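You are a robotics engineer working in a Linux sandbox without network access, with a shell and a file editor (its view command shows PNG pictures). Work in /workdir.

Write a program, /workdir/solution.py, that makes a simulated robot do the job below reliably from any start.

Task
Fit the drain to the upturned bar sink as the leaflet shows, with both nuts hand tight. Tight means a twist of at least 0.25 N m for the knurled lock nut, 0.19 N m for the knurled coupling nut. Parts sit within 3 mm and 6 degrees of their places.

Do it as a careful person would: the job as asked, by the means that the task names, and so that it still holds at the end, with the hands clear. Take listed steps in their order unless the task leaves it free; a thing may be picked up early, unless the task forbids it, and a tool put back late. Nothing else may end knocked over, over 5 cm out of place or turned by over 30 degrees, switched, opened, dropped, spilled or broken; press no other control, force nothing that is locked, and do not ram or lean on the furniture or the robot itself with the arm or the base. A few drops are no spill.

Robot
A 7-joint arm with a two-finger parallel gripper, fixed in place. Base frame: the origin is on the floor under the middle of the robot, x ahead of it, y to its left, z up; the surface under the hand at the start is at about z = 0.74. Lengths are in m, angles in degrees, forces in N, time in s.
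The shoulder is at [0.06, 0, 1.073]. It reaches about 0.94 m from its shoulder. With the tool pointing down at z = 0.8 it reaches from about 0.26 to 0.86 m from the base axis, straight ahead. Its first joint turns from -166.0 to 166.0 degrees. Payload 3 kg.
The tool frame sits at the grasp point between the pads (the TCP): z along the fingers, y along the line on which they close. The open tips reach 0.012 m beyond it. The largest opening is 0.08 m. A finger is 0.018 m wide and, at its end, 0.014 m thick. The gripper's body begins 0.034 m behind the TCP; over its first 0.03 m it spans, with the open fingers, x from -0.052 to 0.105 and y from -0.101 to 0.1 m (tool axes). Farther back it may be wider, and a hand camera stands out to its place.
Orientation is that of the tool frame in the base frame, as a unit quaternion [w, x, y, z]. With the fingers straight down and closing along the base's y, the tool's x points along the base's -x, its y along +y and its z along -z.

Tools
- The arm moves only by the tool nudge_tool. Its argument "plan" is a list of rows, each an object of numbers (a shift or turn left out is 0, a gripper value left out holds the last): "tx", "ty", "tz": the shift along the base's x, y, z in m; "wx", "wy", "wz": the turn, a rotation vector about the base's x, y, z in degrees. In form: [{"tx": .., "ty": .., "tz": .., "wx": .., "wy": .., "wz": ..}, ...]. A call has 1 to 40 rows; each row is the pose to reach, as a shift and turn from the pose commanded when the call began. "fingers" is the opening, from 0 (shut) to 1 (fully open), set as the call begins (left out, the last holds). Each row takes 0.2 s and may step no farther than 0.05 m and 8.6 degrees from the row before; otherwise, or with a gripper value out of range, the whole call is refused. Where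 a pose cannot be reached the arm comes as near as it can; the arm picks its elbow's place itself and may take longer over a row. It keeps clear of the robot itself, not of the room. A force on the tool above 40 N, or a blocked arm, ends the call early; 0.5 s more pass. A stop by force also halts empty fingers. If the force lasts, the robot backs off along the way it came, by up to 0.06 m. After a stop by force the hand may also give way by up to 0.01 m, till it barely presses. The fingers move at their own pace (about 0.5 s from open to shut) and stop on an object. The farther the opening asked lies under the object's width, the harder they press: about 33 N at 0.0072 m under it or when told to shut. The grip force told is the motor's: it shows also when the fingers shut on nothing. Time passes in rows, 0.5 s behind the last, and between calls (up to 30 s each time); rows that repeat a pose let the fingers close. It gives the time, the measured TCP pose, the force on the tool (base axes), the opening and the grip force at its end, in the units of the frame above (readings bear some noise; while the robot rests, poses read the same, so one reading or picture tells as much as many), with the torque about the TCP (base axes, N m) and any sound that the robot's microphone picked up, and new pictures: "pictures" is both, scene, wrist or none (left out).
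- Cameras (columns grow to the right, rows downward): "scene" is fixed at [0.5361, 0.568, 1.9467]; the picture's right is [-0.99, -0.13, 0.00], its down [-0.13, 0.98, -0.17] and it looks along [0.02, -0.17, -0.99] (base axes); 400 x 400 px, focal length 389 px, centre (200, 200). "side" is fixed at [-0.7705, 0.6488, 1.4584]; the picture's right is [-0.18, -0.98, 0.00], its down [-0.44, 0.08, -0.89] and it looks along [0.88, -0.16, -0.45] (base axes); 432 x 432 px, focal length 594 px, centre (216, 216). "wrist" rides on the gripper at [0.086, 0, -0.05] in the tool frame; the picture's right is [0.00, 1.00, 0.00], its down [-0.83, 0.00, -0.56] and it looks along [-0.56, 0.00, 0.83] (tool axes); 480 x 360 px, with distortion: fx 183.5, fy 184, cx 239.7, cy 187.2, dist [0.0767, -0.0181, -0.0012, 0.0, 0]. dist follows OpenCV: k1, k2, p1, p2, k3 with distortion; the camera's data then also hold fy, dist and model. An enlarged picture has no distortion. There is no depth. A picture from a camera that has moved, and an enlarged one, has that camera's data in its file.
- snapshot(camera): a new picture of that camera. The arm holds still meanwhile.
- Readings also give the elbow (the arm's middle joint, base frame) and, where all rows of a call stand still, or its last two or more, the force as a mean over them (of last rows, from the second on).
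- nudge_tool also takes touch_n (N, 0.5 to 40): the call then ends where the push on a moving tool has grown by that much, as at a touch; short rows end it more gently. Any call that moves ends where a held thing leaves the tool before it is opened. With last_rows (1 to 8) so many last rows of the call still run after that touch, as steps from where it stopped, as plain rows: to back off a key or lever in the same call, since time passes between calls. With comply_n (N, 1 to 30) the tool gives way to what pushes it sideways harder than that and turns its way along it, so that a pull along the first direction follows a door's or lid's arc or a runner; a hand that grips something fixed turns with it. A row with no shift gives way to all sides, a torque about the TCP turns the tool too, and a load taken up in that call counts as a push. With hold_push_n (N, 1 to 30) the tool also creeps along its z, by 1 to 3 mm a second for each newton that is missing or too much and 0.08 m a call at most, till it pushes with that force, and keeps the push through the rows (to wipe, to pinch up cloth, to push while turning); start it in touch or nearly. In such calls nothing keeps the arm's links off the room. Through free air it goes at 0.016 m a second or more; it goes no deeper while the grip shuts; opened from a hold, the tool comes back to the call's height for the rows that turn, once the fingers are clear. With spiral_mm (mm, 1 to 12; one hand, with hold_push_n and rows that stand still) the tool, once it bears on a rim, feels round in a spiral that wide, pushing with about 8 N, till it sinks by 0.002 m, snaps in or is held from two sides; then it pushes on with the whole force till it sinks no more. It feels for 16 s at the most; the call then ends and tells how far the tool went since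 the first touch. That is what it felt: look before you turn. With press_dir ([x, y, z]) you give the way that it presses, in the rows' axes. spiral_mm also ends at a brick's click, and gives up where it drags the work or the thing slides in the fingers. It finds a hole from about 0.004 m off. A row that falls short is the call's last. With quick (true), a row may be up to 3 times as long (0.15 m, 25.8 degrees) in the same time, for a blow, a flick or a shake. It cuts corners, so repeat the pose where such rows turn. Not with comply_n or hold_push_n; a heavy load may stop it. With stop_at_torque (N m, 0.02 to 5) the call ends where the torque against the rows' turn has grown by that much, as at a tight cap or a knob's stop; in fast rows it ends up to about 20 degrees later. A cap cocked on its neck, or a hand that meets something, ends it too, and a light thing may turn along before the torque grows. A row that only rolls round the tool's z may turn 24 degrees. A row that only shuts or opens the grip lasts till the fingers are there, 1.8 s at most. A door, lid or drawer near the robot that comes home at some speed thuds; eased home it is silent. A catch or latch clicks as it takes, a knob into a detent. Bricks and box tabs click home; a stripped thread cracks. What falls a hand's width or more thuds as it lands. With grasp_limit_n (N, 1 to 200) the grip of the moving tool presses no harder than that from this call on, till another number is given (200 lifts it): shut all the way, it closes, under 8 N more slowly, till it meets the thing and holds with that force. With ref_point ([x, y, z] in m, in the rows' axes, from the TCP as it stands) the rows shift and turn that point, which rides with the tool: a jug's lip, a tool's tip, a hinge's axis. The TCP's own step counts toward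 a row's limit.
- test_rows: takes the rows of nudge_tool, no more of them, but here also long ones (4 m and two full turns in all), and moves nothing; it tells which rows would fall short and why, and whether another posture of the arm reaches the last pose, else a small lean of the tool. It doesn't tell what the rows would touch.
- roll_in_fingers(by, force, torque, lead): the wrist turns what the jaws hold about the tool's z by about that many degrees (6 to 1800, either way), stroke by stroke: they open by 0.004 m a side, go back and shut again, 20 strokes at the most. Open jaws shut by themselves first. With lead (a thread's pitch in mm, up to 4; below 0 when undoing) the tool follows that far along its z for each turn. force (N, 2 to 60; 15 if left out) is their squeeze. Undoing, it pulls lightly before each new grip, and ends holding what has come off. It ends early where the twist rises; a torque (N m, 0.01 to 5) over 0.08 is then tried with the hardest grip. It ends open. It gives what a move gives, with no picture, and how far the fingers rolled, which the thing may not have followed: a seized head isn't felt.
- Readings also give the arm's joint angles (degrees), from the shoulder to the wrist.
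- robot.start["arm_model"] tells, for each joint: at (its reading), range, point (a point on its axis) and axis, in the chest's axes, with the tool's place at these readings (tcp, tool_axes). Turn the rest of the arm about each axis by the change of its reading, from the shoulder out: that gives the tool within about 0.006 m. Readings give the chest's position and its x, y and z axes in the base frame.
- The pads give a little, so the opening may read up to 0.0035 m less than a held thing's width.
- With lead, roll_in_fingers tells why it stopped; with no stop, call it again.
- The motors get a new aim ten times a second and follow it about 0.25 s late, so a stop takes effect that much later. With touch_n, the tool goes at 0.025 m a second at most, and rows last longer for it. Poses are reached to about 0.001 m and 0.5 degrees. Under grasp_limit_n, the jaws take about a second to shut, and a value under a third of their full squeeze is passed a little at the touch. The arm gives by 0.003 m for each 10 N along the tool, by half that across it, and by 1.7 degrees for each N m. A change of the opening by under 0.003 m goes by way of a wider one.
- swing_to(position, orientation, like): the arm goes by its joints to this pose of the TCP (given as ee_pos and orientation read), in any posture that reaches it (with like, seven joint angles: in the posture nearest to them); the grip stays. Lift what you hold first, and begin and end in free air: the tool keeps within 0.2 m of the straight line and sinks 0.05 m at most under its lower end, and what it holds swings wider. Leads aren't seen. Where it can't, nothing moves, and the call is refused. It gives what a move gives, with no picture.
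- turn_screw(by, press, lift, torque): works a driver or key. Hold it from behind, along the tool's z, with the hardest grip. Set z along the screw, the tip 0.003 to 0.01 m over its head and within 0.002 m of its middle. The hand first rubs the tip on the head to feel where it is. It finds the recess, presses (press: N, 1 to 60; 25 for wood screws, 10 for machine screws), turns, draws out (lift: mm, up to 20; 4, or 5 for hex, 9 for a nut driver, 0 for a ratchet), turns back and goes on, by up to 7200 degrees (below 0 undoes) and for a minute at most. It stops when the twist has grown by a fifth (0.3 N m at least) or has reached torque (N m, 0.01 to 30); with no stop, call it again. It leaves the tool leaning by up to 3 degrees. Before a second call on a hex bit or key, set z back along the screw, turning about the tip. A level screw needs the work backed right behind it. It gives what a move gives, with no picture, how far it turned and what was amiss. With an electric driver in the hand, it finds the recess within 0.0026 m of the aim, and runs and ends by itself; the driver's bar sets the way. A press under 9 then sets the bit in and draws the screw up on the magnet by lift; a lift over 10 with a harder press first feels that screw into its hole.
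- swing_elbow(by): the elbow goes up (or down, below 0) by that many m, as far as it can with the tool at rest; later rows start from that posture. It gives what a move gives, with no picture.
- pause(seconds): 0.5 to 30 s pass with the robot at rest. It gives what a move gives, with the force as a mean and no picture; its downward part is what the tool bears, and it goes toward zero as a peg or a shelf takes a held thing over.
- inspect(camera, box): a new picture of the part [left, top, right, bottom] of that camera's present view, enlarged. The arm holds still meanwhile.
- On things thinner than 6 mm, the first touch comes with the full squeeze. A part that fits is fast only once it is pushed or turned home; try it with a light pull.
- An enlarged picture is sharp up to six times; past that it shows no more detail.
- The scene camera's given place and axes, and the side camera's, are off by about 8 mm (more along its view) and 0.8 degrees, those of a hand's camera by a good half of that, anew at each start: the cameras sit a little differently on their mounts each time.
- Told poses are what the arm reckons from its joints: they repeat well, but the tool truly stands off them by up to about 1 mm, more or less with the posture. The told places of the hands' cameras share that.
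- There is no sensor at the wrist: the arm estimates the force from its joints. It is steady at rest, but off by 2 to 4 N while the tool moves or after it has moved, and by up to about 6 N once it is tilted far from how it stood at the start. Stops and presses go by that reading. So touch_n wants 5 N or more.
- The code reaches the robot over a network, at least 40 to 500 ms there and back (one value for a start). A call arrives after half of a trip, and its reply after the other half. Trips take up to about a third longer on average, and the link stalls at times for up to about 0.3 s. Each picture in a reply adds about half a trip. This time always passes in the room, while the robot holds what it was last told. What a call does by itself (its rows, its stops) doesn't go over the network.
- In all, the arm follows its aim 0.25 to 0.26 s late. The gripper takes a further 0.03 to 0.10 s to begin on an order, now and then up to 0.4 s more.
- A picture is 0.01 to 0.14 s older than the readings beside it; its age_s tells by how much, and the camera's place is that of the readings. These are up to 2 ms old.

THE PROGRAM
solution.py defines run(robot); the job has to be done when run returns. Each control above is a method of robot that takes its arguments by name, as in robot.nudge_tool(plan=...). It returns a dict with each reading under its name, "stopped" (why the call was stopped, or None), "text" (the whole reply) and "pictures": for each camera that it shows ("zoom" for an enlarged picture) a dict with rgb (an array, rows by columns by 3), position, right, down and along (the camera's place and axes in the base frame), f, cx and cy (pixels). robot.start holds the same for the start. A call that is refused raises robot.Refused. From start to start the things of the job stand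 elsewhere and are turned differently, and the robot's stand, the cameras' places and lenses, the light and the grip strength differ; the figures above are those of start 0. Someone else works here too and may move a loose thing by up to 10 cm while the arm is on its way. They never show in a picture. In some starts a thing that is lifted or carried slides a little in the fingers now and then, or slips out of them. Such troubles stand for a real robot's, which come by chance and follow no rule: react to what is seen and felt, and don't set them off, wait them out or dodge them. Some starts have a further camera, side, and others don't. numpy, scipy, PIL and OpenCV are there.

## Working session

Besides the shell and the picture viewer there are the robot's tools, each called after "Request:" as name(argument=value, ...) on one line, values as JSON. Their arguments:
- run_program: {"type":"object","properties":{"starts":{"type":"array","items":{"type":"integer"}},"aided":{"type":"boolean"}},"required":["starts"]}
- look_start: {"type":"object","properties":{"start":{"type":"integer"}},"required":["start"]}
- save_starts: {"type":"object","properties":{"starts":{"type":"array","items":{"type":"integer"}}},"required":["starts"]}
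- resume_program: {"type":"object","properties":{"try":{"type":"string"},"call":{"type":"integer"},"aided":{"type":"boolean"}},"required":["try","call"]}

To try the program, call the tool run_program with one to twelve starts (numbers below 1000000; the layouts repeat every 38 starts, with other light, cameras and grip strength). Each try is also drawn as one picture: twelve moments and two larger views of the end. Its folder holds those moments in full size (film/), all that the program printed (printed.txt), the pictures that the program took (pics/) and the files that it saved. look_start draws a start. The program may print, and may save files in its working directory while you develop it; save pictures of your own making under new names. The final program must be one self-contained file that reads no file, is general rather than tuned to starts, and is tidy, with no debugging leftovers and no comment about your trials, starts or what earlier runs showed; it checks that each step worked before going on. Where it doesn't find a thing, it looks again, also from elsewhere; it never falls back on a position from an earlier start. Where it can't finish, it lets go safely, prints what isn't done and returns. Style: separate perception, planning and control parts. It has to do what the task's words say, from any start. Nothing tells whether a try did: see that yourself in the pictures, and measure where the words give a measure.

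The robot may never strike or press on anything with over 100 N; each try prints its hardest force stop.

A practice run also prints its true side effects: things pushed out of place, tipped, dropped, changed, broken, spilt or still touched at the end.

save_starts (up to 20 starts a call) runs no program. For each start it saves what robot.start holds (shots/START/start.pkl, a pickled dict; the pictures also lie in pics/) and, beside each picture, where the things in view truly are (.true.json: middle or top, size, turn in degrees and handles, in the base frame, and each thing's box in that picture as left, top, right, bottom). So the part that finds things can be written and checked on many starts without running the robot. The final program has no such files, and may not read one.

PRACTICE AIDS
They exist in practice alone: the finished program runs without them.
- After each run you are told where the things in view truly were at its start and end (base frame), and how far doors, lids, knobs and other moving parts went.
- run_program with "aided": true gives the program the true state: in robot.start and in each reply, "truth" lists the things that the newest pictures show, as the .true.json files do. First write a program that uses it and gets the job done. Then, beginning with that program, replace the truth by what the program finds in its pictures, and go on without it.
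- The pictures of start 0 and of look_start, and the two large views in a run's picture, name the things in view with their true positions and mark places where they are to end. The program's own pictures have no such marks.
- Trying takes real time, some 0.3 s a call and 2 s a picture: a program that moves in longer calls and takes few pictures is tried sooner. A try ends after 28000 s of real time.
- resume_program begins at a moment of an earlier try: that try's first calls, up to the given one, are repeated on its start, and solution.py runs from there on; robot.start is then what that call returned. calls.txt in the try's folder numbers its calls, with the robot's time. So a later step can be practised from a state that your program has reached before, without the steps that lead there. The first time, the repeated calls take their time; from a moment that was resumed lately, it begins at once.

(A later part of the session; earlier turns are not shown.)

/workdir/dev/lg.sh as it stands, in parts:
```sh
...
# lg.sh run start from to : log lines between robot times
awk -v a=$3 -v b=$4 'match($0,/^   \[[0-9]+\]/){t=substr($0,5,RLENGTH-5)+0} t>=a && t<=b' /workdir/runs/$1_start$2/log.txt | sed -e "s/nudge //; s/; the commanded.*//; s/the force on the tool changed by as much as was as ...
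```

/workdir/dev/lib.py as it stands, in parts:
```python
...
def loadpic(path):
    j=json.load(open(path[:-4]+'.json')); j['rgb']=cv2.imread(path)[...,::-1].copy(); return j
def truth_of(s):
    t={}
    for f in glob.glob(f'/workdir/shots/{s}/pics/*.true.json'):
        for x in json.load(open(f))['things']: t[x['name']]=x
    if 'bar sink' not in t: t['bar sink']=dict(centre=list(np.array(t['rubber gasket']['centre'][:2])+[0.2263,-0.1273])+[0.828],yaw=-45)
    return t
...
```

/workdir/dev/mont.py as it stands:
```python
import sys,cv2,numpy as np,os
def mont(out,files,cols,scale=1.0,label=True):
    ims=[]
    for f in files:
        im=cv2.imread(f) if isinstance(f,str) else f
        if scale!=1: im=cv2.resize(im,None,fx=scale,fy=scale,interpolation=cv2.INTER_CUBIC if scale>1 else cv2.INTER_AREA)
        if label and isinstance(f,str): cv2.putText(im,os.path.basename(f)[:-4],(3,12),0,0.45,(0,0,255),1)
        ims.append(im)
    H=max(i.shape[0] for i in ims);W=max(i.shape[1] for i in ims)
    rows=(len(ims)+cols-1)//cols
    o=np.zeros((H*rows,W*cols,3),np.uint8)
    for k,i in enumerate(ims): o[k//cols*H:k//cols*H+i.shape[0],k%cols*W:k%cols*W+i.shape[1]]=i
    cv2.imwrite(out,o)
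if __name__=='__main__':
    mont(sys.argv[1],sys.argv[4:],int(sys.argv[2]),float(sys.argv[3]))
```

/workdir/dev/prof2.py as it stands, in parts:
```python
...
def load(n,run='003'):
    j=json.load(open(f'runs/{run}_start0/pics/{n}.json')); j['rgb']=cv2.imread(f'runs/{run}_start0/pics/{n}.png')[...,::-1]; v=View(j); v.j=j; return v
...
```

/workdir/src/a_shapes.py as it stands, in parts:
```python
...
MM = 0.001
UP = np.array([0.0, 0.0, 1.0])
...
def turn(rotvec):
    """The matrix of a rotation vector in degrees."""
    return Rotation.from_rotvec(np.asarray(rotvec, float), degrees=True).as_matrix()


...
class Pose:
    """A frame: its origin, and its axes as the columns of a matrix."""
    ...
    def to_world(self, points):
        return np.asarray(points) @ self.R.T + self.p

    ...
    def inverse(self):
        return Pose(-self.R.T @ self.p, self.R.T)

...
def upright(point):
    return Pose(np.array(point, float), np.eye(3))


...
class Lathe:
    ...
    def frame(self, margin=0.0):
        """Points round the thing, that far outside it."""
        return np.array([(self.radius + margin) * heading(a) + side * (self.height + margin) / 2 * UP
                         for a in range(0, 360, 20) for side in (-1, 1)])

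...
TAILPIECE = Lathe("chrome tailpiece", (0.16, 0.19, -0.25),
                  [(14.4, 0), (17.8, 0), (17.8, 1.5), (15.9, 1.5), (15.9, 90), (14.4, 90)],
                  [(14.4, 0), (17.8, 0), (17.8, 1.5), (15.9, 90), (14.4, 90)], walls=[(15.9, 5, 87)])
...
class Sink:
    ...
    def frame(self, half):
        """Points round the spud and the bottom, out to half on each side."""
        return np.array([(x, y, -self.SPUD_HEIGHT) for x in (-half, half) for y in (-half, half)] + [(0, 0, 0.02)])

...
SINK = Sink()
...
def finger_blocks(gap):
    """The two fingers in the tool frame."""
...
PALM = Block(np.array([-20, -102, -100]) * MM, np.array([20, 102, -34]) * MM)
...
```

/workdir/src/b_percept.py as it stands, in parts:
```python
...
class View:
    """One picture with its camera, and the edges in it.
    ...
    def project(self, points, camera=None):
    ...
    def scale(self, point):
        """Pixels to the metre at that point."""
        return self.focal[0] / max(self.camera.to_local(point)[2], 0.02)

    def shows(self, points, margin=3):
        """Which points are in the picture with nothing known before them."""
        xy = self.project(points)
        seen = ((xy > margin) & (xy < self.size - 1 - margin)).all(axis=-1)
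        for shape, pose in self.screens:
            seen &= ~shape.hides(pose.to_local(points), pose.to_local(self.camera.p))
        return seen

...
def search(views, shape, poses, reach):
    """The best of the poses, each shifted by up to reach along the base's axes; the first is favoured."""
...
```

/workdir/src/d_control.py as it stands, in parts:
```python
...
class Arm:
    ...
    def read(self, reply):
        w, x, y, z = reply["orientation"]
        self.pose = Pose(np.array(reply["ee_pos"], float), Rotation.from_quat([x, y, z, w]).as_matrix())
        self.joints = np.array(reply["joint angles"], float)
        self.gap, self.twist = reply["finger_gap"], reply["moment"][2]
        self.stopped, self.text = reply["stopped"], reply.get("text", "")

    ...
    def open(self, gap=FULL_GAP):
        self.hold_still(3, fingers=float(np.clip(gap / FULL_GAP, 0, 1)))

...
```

View /workdir/dev/a.png

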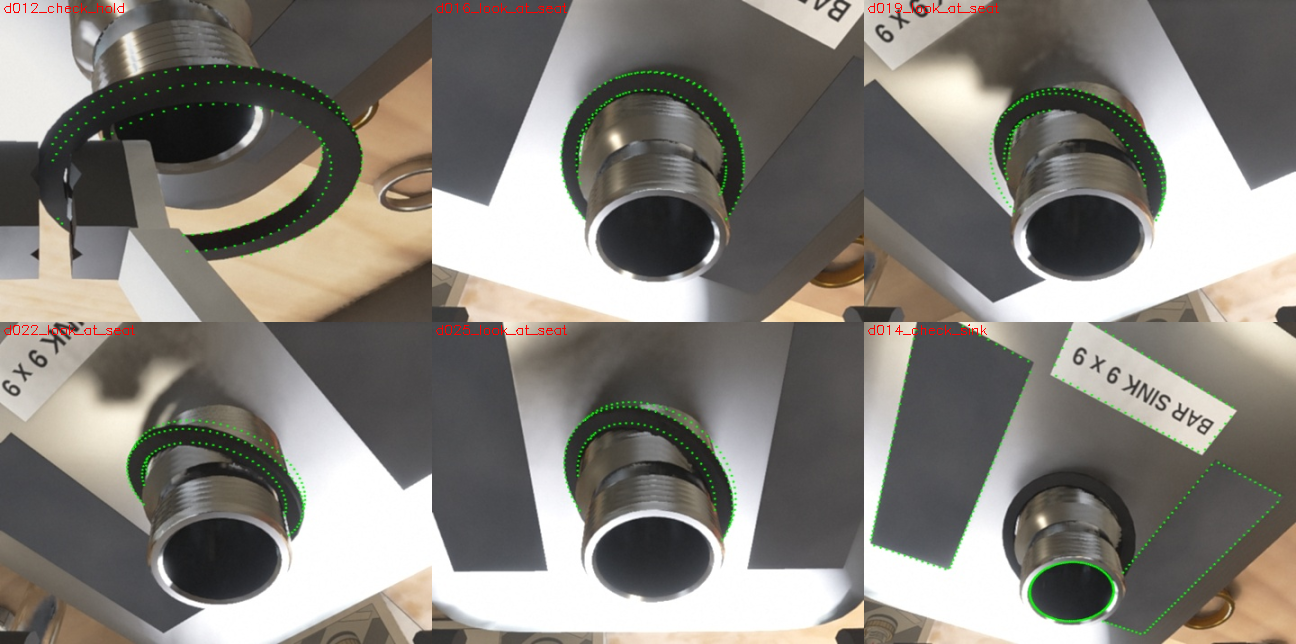

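```bash
cd /workdir && grep -n ">>>" runs/022_start11/log.txt; grep -n "F\[.* 1[0-9]\.[0-9]\]" runs/022_start11/log.txt | cut -c1-170 | head -8; echo; awk '/lock nut is tight/{f=1} f' runs/022_start11/log.txt | sed -e "s/nudge //; s/; the commanded.*//; s/the force on the tool changed by as much as was asked/TOUCH/; s/'//g" | cut -c1-170 | head -36; grep -h "the commanded" runs/022_start11/log.txt | head -2 | cut -c100-400; for s in 4 9 10 11 13 17 32; do awk '/lock nut is tight/{f=1} f&&/grasp_limit_n.: 15/{print $0; exit}' runs/022_start$s/log.txt | grep -o " g[0-9.]*/[0-9.]*"; done
```

```text
56:>>> The rubber gasket is in its place.
86:>>> The fibre friction ring is in its place.
115:>>> The pressure ring is in its place.
143:>>> The knurled lock nut is in its place.
323:>>> The knurled lock nut is tight: it held 0.49 N m.
335:>>> The flanged washer: the fingers met something on the way down.
375:>>> The flanged washer is in its place.
404:>>> The chrome tailpiece is in its place.
455:>>> The knurled coupling nut is in its place.
651:>>> The knurled coupling nut is tight: it held 0.45 N m.
329:   [548] nudge n26  p[422.8 348.5 810.1] F[-0.2  1.5 15.8] Mz0.3 g79.6/0.0 j3 4 
332:   [550] nudge n3  p[423.1 348.4 809.9] F[-0.5  1.5 16.1] Mz0.27 g79.6/0.0 j3 4 
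333:   [551] nudge n3 {'fingers': 0.52} p[423.3 348.5 810.6] F[-1.   2.9 14.8] Mz0.16 g41.7/0.2 j3 5 

>>> The knurled lock nut is tight: it held 0.49 N m.
   [540] n19  p[421.  347.8 909.7] F[0.5 1.7 0.6] Mz0.14 g79.6/0.0 j3 -13 
  #44 scan 1.3s scale 1.3: 
      flanged washer fit 0.66 col 1.00 p[420.8 348.1 758.8] tilt 0.2 err[0.8 0.1 0.8] ttilt 0
      wooden holder fit 0.57 col 1.00 p[410.  232.9 748.6] tilt 0.4
  grasp 0.2s polar [501.4  44.  775.4  90.    0.  -15. ] open 42 body 26
   [548] n26  p[422.8 348.5 810.1] F[-0.2  1.5 15.8] Mz0.3 g79.6/0.0 j3 4 
  #45 approach 0.2s scale 5.2: flanged washer fit 0.77 col 1.00 p[421.  347.6 759.1] tilt 0.1 err[ 1.  -0.4  1.1] ttilt 0
  grasp 0.2s polar [501.1  43.9 775.7  90.    0.  -15. ] open 42 body 26
   [550] n3  p[423.1 348.4 809.9] F[-0.5  1.5 16.1] Mz0.27 g79.6/0.0 j3 4 
   [551] n3 {fingers: 0.52} p[423.3 348.5 810.6] F[-1.   2.9 14.8] Mz0.16 g41.7/0.2 j3 5 
   [552] n7 {touch_n: 6} p[424.7 349.1 809.3] F[-1.1  1.9  4.3] Mz0.06 g41.7/0.0 j3 4 stopped in row 2: TOUCH
>>> The flanged washer: the fingers met something on the way down.
   [554] n3 {fingers: 0.596} p[425.3 349.1 810. ] F[-0.2  1.7  4.4] Mz0.14 g47.6/0.0 j3 4 
   [556] n5 {touch_n: 20} p[424.5 348.8 849. ] F[ 0.8 -0.6  0.1] Mz-0.11 g47.6/0.0 j3 4 
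   [562] n25  p[423.1 347.6 909.7] F[1.2 1.9 0.2] Mz-0.19 g47.6/0.0 j3 -11 
   [563] n3 {fingers: 1.0} p[423.1 347.6 909.7] F[0.9 1.9 0.2] Mz-0.17 g79.6/0.0 j3 -11 
  #46 scan 1.1s scale 1.3: 
      flanged washer fit 0.65 col 1.00 p[421.  348.  758.8] tilt 0.2 err[ 1.  -0.   0.8] ttilt 0
      wooden holder fit 0.56 col 1.00 p[410.  232.8 748.8] tilt 0.3
      chrome tailpiece fit 0.43 col 1.00 p[483.9 261.3 794.8] tilt 0.5 err[ 1.9 -0.7  0.8] ttilt 0
  grasp 0.2s polar [501.4  43.9 775.3 120.    0.  -15. ] open 42 body 6
   [570] n22  p[420.9 347.8 882.2] F[-0.3  0.9 -0.8] Mz0.12 g79.6/0.0 j3 4 
   [572] n8  p[421.  347.8 803.6] F[-1.6  0.5 -0.1] Mz0.18 g79.6/0.1 j3 4 
  #47 approach 0.2s scale 5.3: flanged washer fit 0.77 col 1.00 p[421.1 347.9 759.4] tilt 0.1 err[ 1.1 -0.1  1.4] ttilt 0
  grasp 0.2s polar [501.4  43.9 775.9 120.    0.  -15. ] open 42 body 7
   [574] n3  p[421.2 347.8 804.9] F[-2.4  0.9  0.1] Mz0.08 g79.6/0.1 j3 4 
   [575] n3 {fingers: 0.52} p[420.9 347.6 804. ] F[-2.4  0.6  0.3] Mz0.11 g41.7/0.1 j3 4 
   [577] n7 {touch_n: 6} p[420.9 347.8 776.1] F[-0.5  0.8  0.3] Mz0.2 g41.7/0.0 j3 5 
   [580] n8 {fingers: 0.0, grasp_limit_n: 15.0} p[420.9 347.9 776.2] F[-0.5  1.1 -0.1] Mz0.2 g26.4/13.6 j3 5 
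   [582] n6 {touch_n: 15} p[420.6 347.9 804.5] F[-1.1 -1.  -0.9] Mz-0.02 g26.4/13.4 j3 5 
  placing 0.0s polar [ 30.    0.2 -16.1]
   [587] n20  p[287.7 455.1 943.9] F[0.8 1.4 0.8] Mz0.29 g26.4/13.8 j3 17 
  #48 check_hold 0.1s scale 6.9: flanged washer fit 0.64 col 1.00 p[288.2 457.7 927.4] tilt 0.4 err[1.2 0.7 1.4] ttilt 1
  check_hold 1.0s held [ 2.4 -0.7 16.5] [-16.5   0.1 -54.9]
  #49 check_sink 0.1s scale 2.5: bar sink fit 0.62 col 1.00 p[288.5 455.5 907.8] tilt 0.0 err[1.5 0.5 0.8] ttilt 0
pped in row 14: the force on the tool changed by as much as was asked; the commanded po
pped in row 16: the force on the tool changed by as much as was asked; the commanded po
 g26.4/11.7
 g26.4/13.4
 g26.3/15.8
 g26.4/13.6
 g26.2/15.1
 g26.3/13.5
 g26.3/12.6
```

```bash
cd /workdir && awk '/flanged washer is in/{f=1} f' runs/022_start32/log.txt | grep -v "^   \[" | cut -c1-170 | head -40; grep -n "commanded" runs/0*/printed.txt | head -3 | cut -c1-400
```

```text
>>> The flanged washer is in its place.
  #49 scan 1.7s scale 0.0: 
  #50 scan 1.8s scale 1.2: 
      knurled coupling nut fit 0.63 col 1.00 p[493.9 159.4 757.6] tilt 0.8 err[-0.1 -0.6  0.6] ttilt 0
      wooden holder fit 0.54 col 1.00 p[550.8 237.3 752.5] tilt 1.1
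      chrome tailpiece fit 0.31 col 0.95 p[281.  221.6 784.5] tilt 10.5 err[-464.    27.6   -9.5] ttilt 0
  #51 scan 1.9s scale 0.8: 
      wooden holder fit 0.65 col 1.00 p[547.8 233.4 747.7] tilt 1.6
      knurled coupling nut fit 0.63 col 1.00 p[494.1 159.2 757.6] tilt 0.6 err[ 0.1 -0.8  0.6] ttilt 0
      chrome tailpiece fit 0.57 col 1.00 p[748.9 190.4 788.4] tilt 1.6 err[ 3.9 -3.6 -5.6] ttilt 0
  #52 scan 1.4s scale 0.8: 
      wooden holder fit 0.35 col 1.00 p[923.2 262.5 743.5] tilt 0.1
  #53 scan 1.8s scale 0.8: 
      wooden holder fit 0.65 col 1.00 p[545.9 240.6 744.5] tilt 0.1
      knurled coupling nut fit 0.62 col 1.00 p[492.6 158.8 757.6] tilt 3.4 err[-1.4 -1.2  0.6] ttilt 0
      chrome tailpiece fit 0.48 col 1.00 p[745.5 193.5 793. ] tilt 0.9 err[ 0.5 -0.5 -1. ] ttilt 0
  #54 scan 1.5s scale 0.8: 
      wooden holder fit 0.37 col 1.00 p[922.5 261.8 743.5] tilt 0.1
>>> The chrome tailpiece: it is not to be seen.
>>> The chrome tailpiece: no place to look from.
>>> The chrome tailpiece: no place to look from.
>>> The chrome tailpiece: no place to look from.
>>> The chrome tailpiece: no place to look from.
>>> The chrome tailpiece: no place to look from.
>>> The chrome tailpiece: no place to look from.
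>>> The chrome tailpiece: no place to look from.
>>> Not finished: the chrome tailpiece could not be fitted.
real time 623.9308695793152
runs/008_start0/printed.txt:32:   [49] nudge n15 {'touch_n': 6} p[465.1 489.9 919.3] F[-0.9 -0.1  2.6] Mz0.01 g31.8/1.2 j3 -5 stopped in row 4: the force on the tool changed by as much as was asked; the commanded pose now lies on the row's line, as far along as the tool got stopped in row 4: the force on the tool changed by as much as was asked; the commanded pose now lies on the row's line, as fa
runs/008_start0/printed.txt:70:   [95] nudge n14 {'fingers': 1.0} p[354.2 645.4 824.9] F[-0.6 -0.3  1.2] Mz-0.09 g79.7/0.1 j3 -1 stopped in row 12: the force on the tool passed its limit at 40 N (the readings are from after the stop); the commanded pose is now the measured one stops so far: 1, the hardest at 40 N | stopped in row 12: the force on the tool passed its limit at 40 N (the readings are
runs/008_start0/printed.txt:72:   [96] nudge n6  p[358.6 646.2 818.5] F[0.3 1.4 1. ] Mz0.08 g79.7/0.1 j3 -3 stopped in row 4: the force on the tool passed its limit at 43 N (the readings are from after the stop); the commanded pose is now the measured one stops so far: 2, the hardest at 43 N | stopped in row 4: the force on the tool passed its limit at 43 N (the readings are from after the stop); 
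```

```bash
cd /workdir && python3 dev/mont.py dev/a.png 3 0.9 runs/022_start32/d051_scan.jpg runs/022_start32/d052_scan.jpg runs/022_start32/d050_scan.jpg runs/022_start11/d044_scan.jpg runs/022_start11/d045_approach.jpg runs/022_start11/d046_scan.jpg; awk '/flanged washer is in/{f=1} f' runs/022_start32/log.txt | grep "^   \[" | cut -c1-120 | head -12
```

```text
   [467] nudge n29  p[-152.6  701.5  900.7] F[ 0.4 -0.8  0.7] Mz0.05 g79.9/0.0 j3 20 
   [477] nudge n35  p[430.8 262.7 961.1] F[ 0.  -0.4  0.1] Mz-0.03 g79.9/0.0 j3 -13 
   [479] nudge n10  p[434.4 168.  901.1] F[ 0.7 -0.9  0.4] Mz-0.04 g79.9/0.1 j3 -21 
   [484] nudge n13  p[ 619.4  293.7 1049.7] F[ 0.7 -1.8 -0.2] Mz-0.07 g79.9/0.1 j3 -17 
   [490] nudge n16  p[750.7 191.1 910.3] F[ 0.1 -0.7  1.2] Mz0.0 g79.9/0.1 j3 -7 
   [494] nudge n12  p[ 620.2  194.1 1049.9] F[ 0.1 -1.3 -0.1] Mz0.0 g79.9/0.2 j3 1 
   [500] nudge n12  p[747.  193.9 909.7] F[ 0.4 -1.4  0.6] Mz0.01 g79.9/0.0 j3 -8 
   [502] nudge n3 {'fingers': 1.0} p[747.  193.9 909.7] F[ 0.  -1.2  0.6] Mz0.0 g79.9/0.1 j3 -8 
   [504] nudge n5 {'touch_n': 20} p[747.3 193.6 950.1] F[-0.1 -1.7 -0.3] Mz-0.05 g79.9/0.1 j3 -8 
   [506] nudge n3 {'fingers': 1.0} p[747.3 193.7 949.9] F[-0.1 -1.9 -0.5] Mz-0.04 g79.9/0.1 j3 -8 
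   [508] nudge n5 {'touch_n': 20} p[747.2 193.7 990.1] F[-0.1 -0.9 -0.4] Mz-0.03 g79.9/0.1 j3 -8 
   [509] nudge n3 {'fingers': 1.0} p[747.1 193.8 989.9] F[ 0.1 -0.9 -0.3] Mz-0.04 g79.9/0.0 j3 -8 
```

View /workdir/dev/a.png

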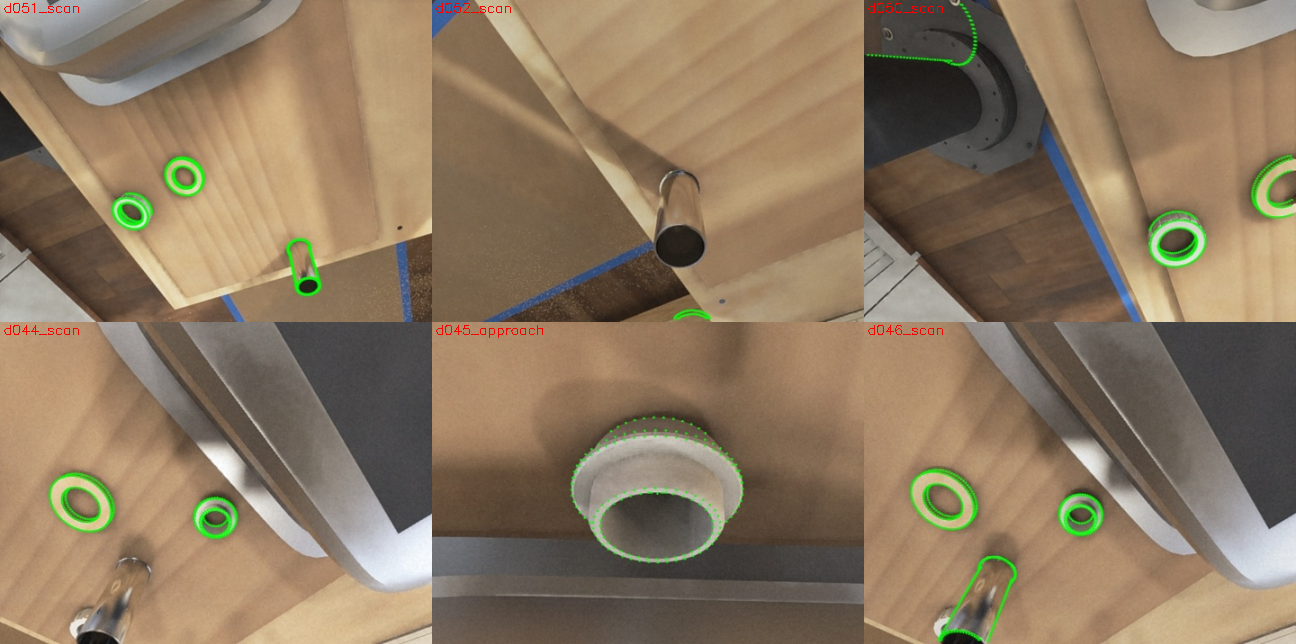

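```bash
cd /workdir && ls runs/022_start32 | grep -v "^d0" ; ls runs/022_start32/pics | head -20; ls runs/022_start32/pics | wc -l; cat runs/022_start32/pics/$(ls runs/022_start32/pics | grep json | sed -n 20p); cat dev/t6.py; head -30 runs/022_start32/calls.txt; du -sh runs; df -h /workdir | tail -1
```

```text
calls.txt
film
film.png
log.txt
pics
printed.txt
solution.py
000_scene.json
000_scene.png
000_side.json
000_side.png
000_wrist.json
000_wrist.png
001_wrist.json
001_wrist.png
002_scene.json
002_scene.png
003_wrist.json
003_wrist.png
006_zoom.json
006_zoom.png
008_zoom.json
008_zoom.png
011_zoom.json
011_zoom.png
013_zoom.json
013_zoom.png
128
{"position": [0.4363, 0.3677, 0.9797], "right": [-0.9824, 0.1865, -0.0053], "down": [0.1523, 0.8183, 0.5541], "along": [0.1076, 0.5436, -0.8324], "f": 581.6, "cx": 100.2, "cy": -9.7, "age_s": 0.015}exec(open('/workdir/dev/lib.py').read())
import time
np.set_printoptions(precision=1)
LEAST_SCORE=0.15
kind=sys.argv[1]
for s in DS:
    d=load_data(s); sk=d['sink']; out=[]
    for tag,p,a in d['data']:
        if not tag.startswith(kind) or (kind=='survey' and 'dist' in p): continue
        hand=Pose(a[0],a[1])
        v=View(p,None if kind=='scene' else d['mount'],[(SINK,sk)]+[(b,hand) for b in finger_blocks(a[2])])
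        fl=sk.to_world([(u,w,-SINK.HEIGHT) for u in np.arange(-.48,.49,.06) for w in np.arange(-.24,.25,.06) if max(abs(u),abs(w))>.13]); fl=fl[v.shows(fl)]
        if kind=='wide': fl=fl[np.linalg.norm(fl-d['T'][tag[5:]]['centre'],axis=1)<0.13]
        t=time.time(); res=spot_parts(v,PARTS+(HOLDER,),fl,0.06)
        for r in res:
            tr=d['T'].get(r.shape.name) or dict(centre=sk.to_world([.25,-.07,-.154]),tilt=0)
            e=(r.pose.p-tr['centre'])*1000
            out.append(f"{r.shape.name.split()[1][:4]} {r.fit:.2f}/{r.colour:.1f}"+(' BAD' if np.hypot(*e[:2])>(30 if kind=='scene' else 6) else '')+(f" T{angle_between(r.pose.axis,UP):.0f}/{tr['tilt']}" if abs(angle_between(r.pose.axis,UP)-tr['tilt'])>5 or tr['tilt']>5 else ''))
        out.append(f'|{time.time()-t:.0f}s|')
    print(s,'; '.join(out))
1 0.1 s snapshot
2 0.2 s snapshot
3 0.3 s snapshot
4 9.4 s nudge_tool
5 9.5 s inspect
6 12.1 s nudge_tool
7 12.2 s inspect
8 14.6 s nudge_tool
9 14.7 s inspect
10 18.7 s nudge_tool
11 18.8 s inspect
12 20.8 s nudge_tool
13 20.9 s inspect
14 26.0 s nudge_tool
15 27.4 s nudge_tool
16 27.5 s inspect
17 31.1 s nudge_tool
18 31.2 s inspect
19 36.4 s nudge_tool
20 36.5 s inspect
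21 45.8 s nudge_tool
22 45.9 s inspect
23 52.6 s nudge_tool
24 52.7 s inspect
25 59.0 s nudge_tool
26 59.1 s inspect
27 61.2 s nudge_tool
28 62.8 s nudge_tool
29 66.1 s nudge_tool
30 68.5 s nudge_tool
926M	runs
/dev/vda        252G  2.4G   79G   3% /
```

```bash
cd /workdir && cat > dev/t8.py <<'EOF'
exec(open('/workdir/dev/lib.py').read())
import re
def run_views(run,s):
    log=open(f'/workdir/runs/{run}_start{s}/log.txt').read()
    m=re.search(r'mount \[(.*?)\] \[(.*?)\] sink \[(.*?)\]',log)
    a,b,c=[np.array(x.split(),float) for x in m.groups()]
    mount=Pose(a*MM,turn(b)); sink=Pose(c*MM,turn(-45*UP))
    out=[]
    for f in sorted(glob.glob(f'/workdir/runs/{run}_start{s}/pics/*_zoom.png'))[7:]:
        j=json.load(open(f[:-4]+'.json'))
        if j['f']<520 and j['position'][2]>0.93:
            v=View(loadpic(f),mount,[(SINK,sink)])
            hand=v.told@Pose(np.array([.086,0,-.05]),np.array([[0,1,0],[-.83,0,-.56],[-.56,0,.83]]).T).inverse()
            v.screens+=[(b,hand) for b in finger_blocks(0.08)+[PALM]]
            out.append((f,v))
    return sink,out
if __name__=='__main__':
    ims=[]
    for s in (1,4,5,9,10,11,13,17,32):
        sink,vs=run_views('022',s); T=truth_of(s)
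        if 'chrome tailpiece' not in T: continue
        pose=upright(T['chrome tailpiece']['centre']); n=0
        for f,v in vs:
            if v.shows(pose.to_world(TAILPIECE.frame())).mean()>.8 and n<3:
                xy=v.project(pose.p); h=int(v.scale(pose.p)*0.06)
                im=cv2.getRectSubPix(v.rgb[...,::-1].copy(),(2*h,2*h),tuple(map(float,xy)))
                im=cv2.resize(im,(200,200),interpolation=cv2.INTER_CUBIC); cv2.putText(im,f"{s} {os.path.basename(f)[:3]} {v.scale(pose.p)*MM:.1f}",(2,12),0,.45,(0,0,255)); ims.append(im); n+=1
    while len(ims)%7: ims.append(ims[0]*0)
    cv2.imwrite('dev/a.png',np.vstack([np.hstack(ims[i:i+7]) for i in range(0,len(ims),7)]))
EOF
python3 dev/t8.py; ls shots | tr '\n' ' '
```

```text
0 1 10 11 12 13 14 15 16 17 18 19 2 20 21 22 23 24 25 26 27 28 29 3 30 31 32 33 34 35 36 37 4 5 6 7 8 9 
```

View /workdir/dev/a.png

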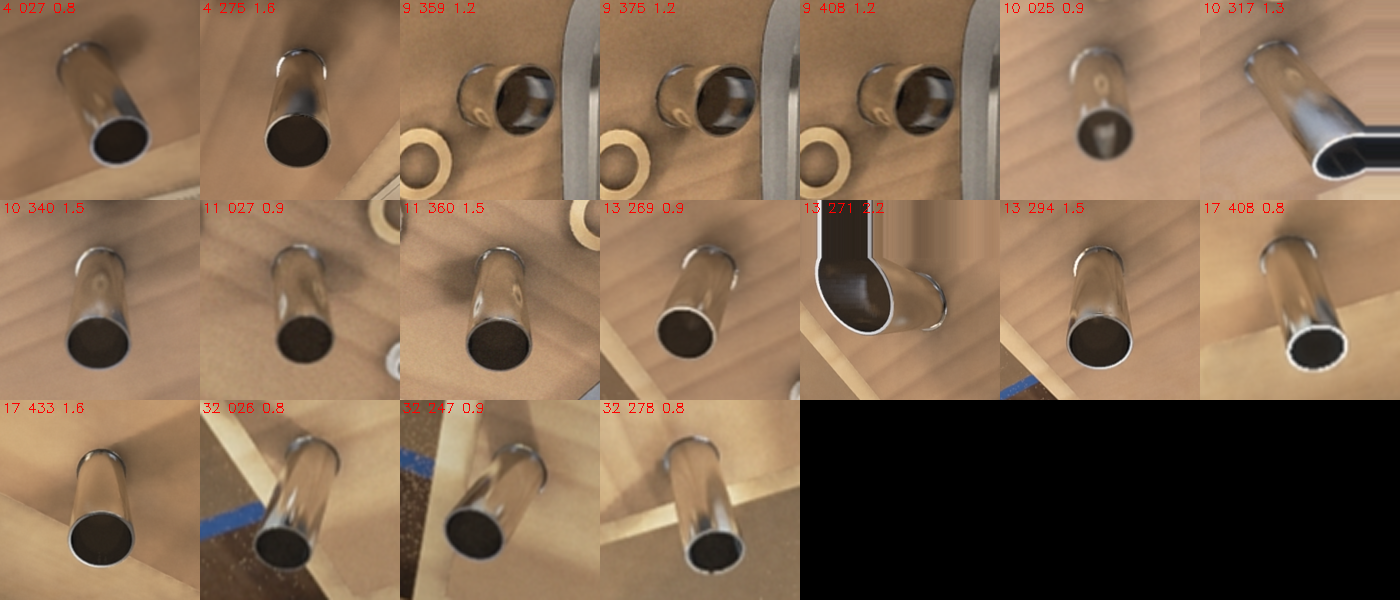

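```bash
cd /workdir && awk '/flanged washer is in/{f=1} f' runs/022_start13/log.txt | grep -v "^   \[" | cut -c1-150 | grep -v "coupling\|holder" | head -50
```

```text
>>> The flanged washer is in its place.
  #52 scan 1.2s scale 1.7: 
      chrome tailpiece fit 0.58 col 0.99 p[584.2 108.6 793.7] tilt 0.1 err[ 0.2 -0.4 -0.3] ttilt 0
  grasp 0.3s polar [535.4  11.7 816.7  30.    0.    0. ] open 46 body 12
  #53 approach 0.3s scale 3.0: chrome tailpiece fit 0.74 col 1.00 p[584.2 108.6 794. ] tilt 0.1 err[ 0.2 -0.4 -0. ] ttilt 0
  grasp 0.3s polar [535.4  11.7 817.   30.    0.    0. ] open 46 body 12
  placing 0.1s polar [30.  -0.3  0. ]
>>> The chrome tailpiece: it slipped out of the fingers.
  #54 scan 19.0s scale 0.9: 
      chrome tailpiece fit 0.53 col 1.00 p[585.2 108.  790.9] tilt 0.5 err[ 1.2 -1.  -3.1] ttilt 0
  #55 scan 8.8s scale 1.5: 
      chrome tailpiece fit 0.58 col 1.00 p[584.3 108.5 793.8] tilt 0.5 err[ 0.3 -0.5 -0.2] ttilt 0
  grasp 0.6s polar [535.5  11.7 816.8  30.    0.    0. ] open 46 body 12
  #56 approach 0.3s scale 3.0: chrome tailpiece fit 0.74 col 1.00 p[584.  108.7 793.9] tilt 0.1 err[ 0.  -0.3 -0.1] ttilt 0
  grasp 0.3s polar [535.3  11.7 816.9  30.    0.    0. ] open 46 body 12
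  placing 0.0s polar [29.6  0.   0.4]
  #57 check_hold 0.1s scale 3.0: chrome tailpiece fit 0.68 col 1.00 p[359.5 378.9 973.8] tilt 0.1 err[ 0.5 -0.1  0.8] ttilt 0
  check_hold 1.0s held [-1.1 -0.4 23.2] [  0.5  -0.1 -57.3]
  #58 check_sink 0.1s scale 2.7: bar sink fit 0.69 col 1.00 p[355.5 384.3 907. ] tilt 0.0 err[ 0.5  0.3 -0. ] ttilt 0
  placing 0.0s polar [30.  -0.1  0.5]
  #59 check_hold 0.1s scale 3.0: chrome tailpiece fit 0.69 col 1.00 p[356.9 380.6 973.2] tilt 0.0 err[-0.1 -0.4  0.2] ttilt 0
  check_hold 1.0s held [-0.9 -0.2 23. ] [  0.4  -0.  -57.3]
  #60 check_sink 0.1s scale 2.7: bar sink fit 0.69 col 1.00 p[355.3 384.2 907. ] tilt 0.0 err[0.3 0.2 0. ] ttilt 0
  placing 0.0s polar [30.  -0.   0.4]
  #61 check_hold 0.1s scale 3.0: chrome tailpiece fit 0.69 col 1.00 p[356.8 380.5 973.4] tilt 0.1 err[-0.2 -0.5  0.4] ttilt 0
  check_hold 0.8s held [-0.8 -0.2 22.8] [  0.4  -0.  -57.3]
  #62 check_sink 0.1s scale 2.7: bar sink fit 0.69 col 1.00 p[355.3 384.1 907.1] tilt 0.0 err[0.3 0.1 0.1] ttilt 0
  placing 0.0s polar [30.  -0.   0.4]
  #63 check_hold 0.1s scale 3.0: chrome tailpiece fit 0.69 col 1.00 p[356.9 380.6 973.3] tilt 0.0 err[-0.1 -0.4  0.3] ttilt 0
  check_hold 0.8s held [-0.9 -0.2 22.9] [  0.4  -0.  -57.3]
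  #64 check_sink 0.1s scale 2.7: bar sink fit 0.69 col 1.00 p[355.3 384.1 907.1] tilt 0.0 err[0.3 0.1 0.1] ttilt 0
  placing 0.0s polar [30.  -0.   0.4]
  #65 check_hold 0.1s scale 3.0: chrome tailpiece fit 0.69 col 1.00 p[356.9 380.6 973.3] tilt 0.0 err[-0.1 -0.4  0.3] ttilt 0
  check_hold 0.8s held [-1.  -0.3 22.9] [  0.5  -0.  -57.3]
  #66 check_sink 0.1s scale 2.7: bar sink fit 0.69 col 1.00 p[355.3 384.1 907.1] tilt 0.0 err[0.3 0.1 0.1] ttilt 0
>>> The chrome tailpiece: it could not be lined up with the spud.
  #67 scan 15.2s scale 0.9: 
      chrome tailpiece fit 0.41 col 1.00 p[572.9  37.5 762.7] tilt 87.5 err[ 0.9 -1.5 -3.3] ttilt 91
  #68 scan 18.4s scale 1.8: 
      chrome tailpiece fit 0.42 col 0.90 p[404.5 456.8 878. ] tilt 102.3 err[-167.5  417.8  112. ] ttilt 91
  #69 scan 11.9s scale 0.8: 
      chrome tailpiece fit 0.45 col 1.00 p[241.  234.4 758.9] tilt 90.3 err[-331.   195.4   -7.1] ttilt 91
>>> The chrome tailpiece: no place to look from.
>>> The chrome tailpiece: no place to look from.
>>> The chrome tailpiece: no place to look from.
>>> The chrome tailpiece: no place to look from.
>>> The chrome tailpiece: no place to look from.
>>> The chrome tailpiece: no place to look from.
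>>> Not finished: the chrome tailpiece could not be fitted.
real time 766.471765756607
```

```bash
cd /workdir && ls runs/022_start13/pics | tail -8 | tr '\n' ' '; python3 dev/mont.py dev/a.png 3 0.95 runs/022_start13/d067_scan.jpg runs/022_start13/d068_scan.jpg runs/022_start13/d069_scan.jpg $(ls runs/022_start13/pics/*zoom.png | tail -3); awk '/could not be lined up/{f=1} f' runs/022_start13/log.txt | grep "^   \[" | cut -c1-190 | head -8
```

```text
334_zoom.json 334_zoom.png 340_zoom.json 340_zoom.png 343_zoom.json 343_zoom.png 345_zoom.json 345_zoom.png    [622] nudge n22  p[587.2 102.1 849.1] F[-0.2  2.6  0.5] Mz-0.05 g0.0/24.1 j3 -4 heard: thud | stopped in row 22: the held thing left the tool; the commanded pose is now the measured on
   [623] nudge n3 {'fingers': 0.075} p[587.3 102.1 849.3] F[-0.4  2.2  0.4] Mz-0.03 g5.9/0.1 j3 -4 
   [626] nudge n5 {'touch_n': 20} p[586.9 101.9 889.4] F[-0.7  0.9  0.4] Mz-0.15 g5.9/0.1 j3 -4 
   [628] nudge n11  p[ 518.1  156.  1049.2] F[0.3 2.2 1.3] Mz-0.21 g5.9/0.1 j3 -1 
   [630] nudge n3 {'fingers': 1.0} p[ 518.1  156.  1049.1] F[0.4 2.3 1.1] Mz-0.24 g79.7/0.2 j3 -1 
   [650] nudge n16  p[ 514.9  458.9 1040. ] F[-0.3  0.2  0.2] Mz-0.11 g79.7/0.1 j3 12 
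   [672] nudge n13  p[ 323.8  342.6 1159.2] F[-0.4  2.   0.5] Mz-0.12 g79.7/0.0 j3 11 
   [685] nudge n3 {'fingers': 1.0} p[ 323.9  342.7 1159.2] F[-1.   2.3  0.3] Mz-0.15 g79.7/0.1 j3 11 
```

View /workdir/dev/a.png

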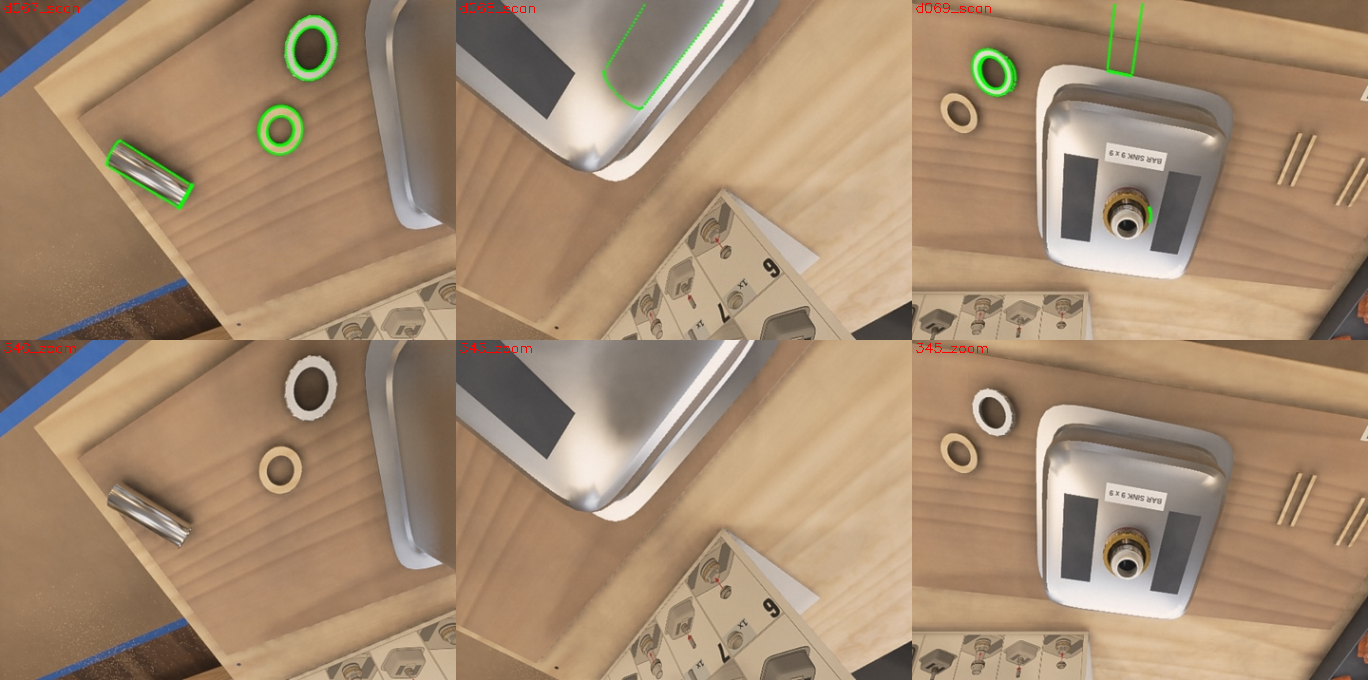

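```bash
cd /workdir && ls runs/003_start0/pics/*.png runs/004_start0/pics/*.png | tr '\n' ' ' | cut -c1-1500; python3 dev/mont.py dev/a.png 6 0.45 $(ls runs/003_start0/pics/*zoom.png | head -18)
```

```text
runs/003_start0/pics/000_scene.png runs/003_start0/pics/000_side.png runs/003_start0/pics/000_wrist.png runs/003_start0/pics/002_wrist.png runs/003_start0/pics/003_zoom.png runs/003_start0/pics/004_zoom.png runs/003_start0/pics/005_zoom.png runs/003_start0/pics/006_zoom.png runs/003_start0/pics/007_zoom.png runs/003_start0/pics/012_wrist.png runs/003_start0/pics/013_zoom.png runs/003_start0/pics/018_wrist.png runs/003_start0/pics/019_zoom.png runs/003_start0/pics/023_wrist.png runs/003_start0/pics/024_zoom.png runs/003_start0/pics/029_wrist.png runs/003_start0/pics/030_zoom.png runs/003_start0/pics/035_wrist.png runs/003_start0/pics/036_zoom.png runs/003_start0/pics/041_wrist.png runs/003_start0/pics/042_zoom.png runs/003_start0/pics/047_wrist.png runs/003_start0/pics/048_zoom.png runs/003_start0/pics/053_wrist.png runs/003_start0/pics/054_zoom.png runs/004_start0/pics/000_scene.png runs/004_start0/pics/000_side.png runs/004_start0/pics/000_wrist.png runs/004_start0/pics/002_wrist.png runs/004_start0/pics/003_zoom.png runs/004_start0/pics/004_zoom.png runs/004_start0/pics/005_zoom.png runs/004_start0/pics/006_zoom.png runs/004_start0/pics/007_zoom.png runs/004_start0/pics/008_zoom.png runs/004_start0/pics/012_wrist.png runs/004_start0/pics/013_zoom.png runs/004_start0/pics/015_wrist.png runs/004_start0/pics/016_zoom.png runs/004_start0/pics/021_wrist.png runs/004_start0/pics/022_zoom.png runs/004_start0/pics/027_wrist.png runs/004_start0/pics/028_zoom.png runs/004_start0/pics
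```

View /workdir/dev/a.png

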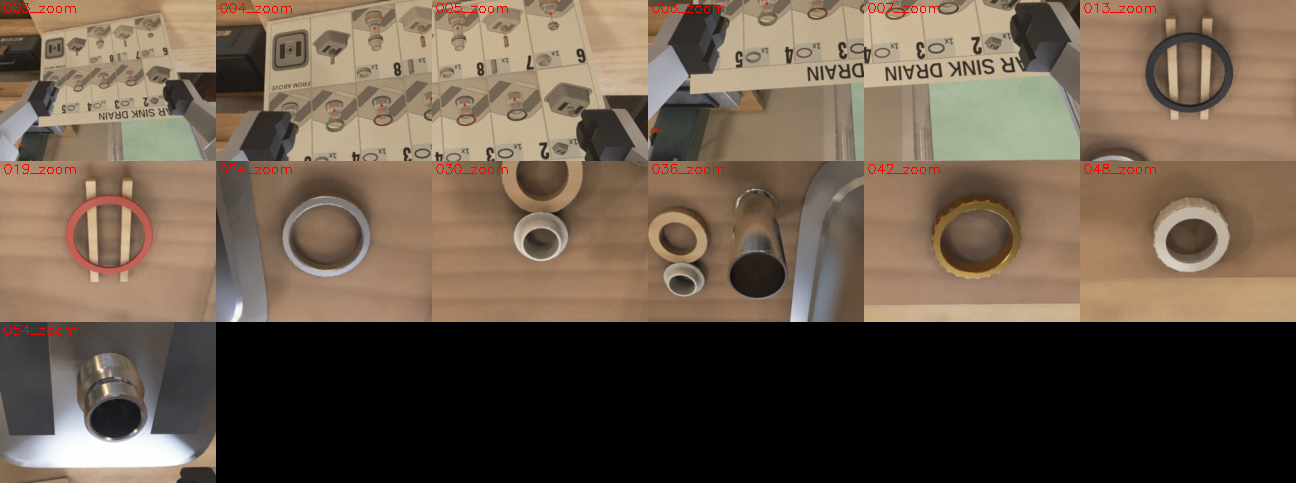

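```bash
cd /workdir && grep -h "look_at_seat" runs/022_start*/log.txt runs/020_start*/log.txt | sed -E 's/.*scale [0-9.]+: (.*) fit ([0-9.]+) col ([0-9.]+).*/\1|\2|\3/' | awk -F'|' '{a[$1]=a[$1]" "$2($3<0.9?"/"$3:"")} END{for(k in a) print k":"a[k]}' | cut -c1-420; echo; grep -h "check_hold.*fit" runs/022_start*/log.txt | sed -E 's/.*scale [0-9.]+: (.*) fit ([0-9.]+) col ([0-9.]+).*/\1|\2|\3/' | awk -F'|' '{a[$1]=a[$1]" "$2} END{for(k in a) print k":"a[k]}' | cut -c1-200; echo; for s in 4 9 10 11 13 17 32; do echo -n "$s: "; awk '/lock nut is in its/{f=1} /lock nut is tight/{exit} f&&/roll_/{printf "R "} f&&/TWIST/{printf "%s ", $4} f&&/look_at_seat/{match($0,/[0-9.]+\] tilt/); printf "(%s) ", substr($0,RSTART,RLENGTH-6)}' runs/022_start$s/log.txt; echo; done
```

```text
chrome tailpiece: 0.62 0.64 0.71 0.73 0.66 0.58 0.71
knurled lock nut: 0.66 0.68 0.74 0.71 0.70 0.70 0.71 0.63 0.70 0.73 0.70 0.69 0.68 0.64 0.67 0.74 0.77 0.75 0.74 0.73 0.73 0.69 0.80 0.79 0.74 0.74 0.74 0.75 0.73 0.75 0.71 0.72 0.79 0.72 0.73 0.72 0.76 0.76 0.76 0.76 0.64 0.73 0.80 0.69 0.68 0.68 0.68 0.70 0.68 0.63 0.68 0.74 0.74 0.72 0.69 0.74 0.73 0.70 0.67 0.72 0.72 0.68 0.70 0.69 0.71 0.65 0.69 0.68 0.67 0.72 0.73 0.74 0.76 0.65 0.70 0.72
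knurled coupling nut: 0.71 0.69 0.70 0.59 0.71 0.70 0.71 0.73 0.71 0.65 0.72 0.69 0.70
fibre friction ring: 0.74 0.73 0.71 0.81 0.77 0.71 0.81 0.75 0.80 0.73 0.68 0.78
pressure ring: 0.75 0.70 0.81 0.81 0.77 0.86 0.79 0.73 0.73 0.79 0.76
rubber gasket: 0.71 0.72 0.70 0.49 0.74 0.71 0.48 0.73 0.74 0.72 0.56 0.73 0.71 0.60 0.66 0.75 0.45 0.71 0.24/0.27 0.43 0.24/0.24 0.32 0.33/0.54 0.48/0.74 0.50 0.56 0.29/0.89 0.67 0.27/0.82 0.63 0.26/0.88 0.65 0.40 0.63 0.30/0.75 0.66 0.27/0.78 0.66 0.27/0.73 0.65 0.75 0.57 0.59 0.67 0.71 0.70
flanged washer: 0.83 0.80 0.89 0.86 0.86 0.85 0.82 0.83 0.87

chrome tailpiece: 0.61 0.62 0.68 0.69 0.69 0.69 0.69 0.69 0.70 0.67
knurled lock nut: 0.74 0.68 0.77 0.79 0.75 0.75 0.68
knurled coupling nut: 0.56 0.53 0.21 0.32 0.55 0.66 0.62 0.23 0.52 0.29 0.45 0.62
fibre friction ring: 0.71 0.68 0.66 0.75 0.78 0.75 0.69 0.75 0.65
pressure ring: 0.63 0.65 0.70 0.69 0.68 0.72 0.66 0.71
rubber gasket: 0.59 0.60 0.56 0.44 0.63 0.54 0.64 0.64 0.65 0.46 0.52 0.58 0.59 0.59 0.54
flanged washer: 0.72 0.64 0.65 0.79 0.78 0.77 0.79 0.59 0.59 0.61 0.62 0.60 0.57

4: R (884.4) R () 0.50 (880.7) 0.33 () 
9: R (883.8) R (880.1) R (879.3) 0.27 (879.9) 0.35 (879.6) 0.21 (879.8) 0.21 (879.6) 0.16 (879.7) 
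10: R (885.3) R (881.1) 0.42 (882.1) 0.24 () 0.20 (882.6) 0.31 (882.6) 
11: R (884.1) R (882.4) R (880.6) 0.17 (880.6) 0.35 (881.1) 0.17 () 0.49 (880.5) 
13: R (884.3) R (879.7) R (879.7) 0.36 (879.4) 0.54 (879.4) 
17: R (884.5) R (880.7) 0.25 (879.8) 0.27 (879.8) 0.20 (879.9) 0.19 (880.7) 0.18 (880.9) 0.33 () 
32: R (884.6) R (880.8) 0.48 (881.6) 0.50 (881.6) 
```

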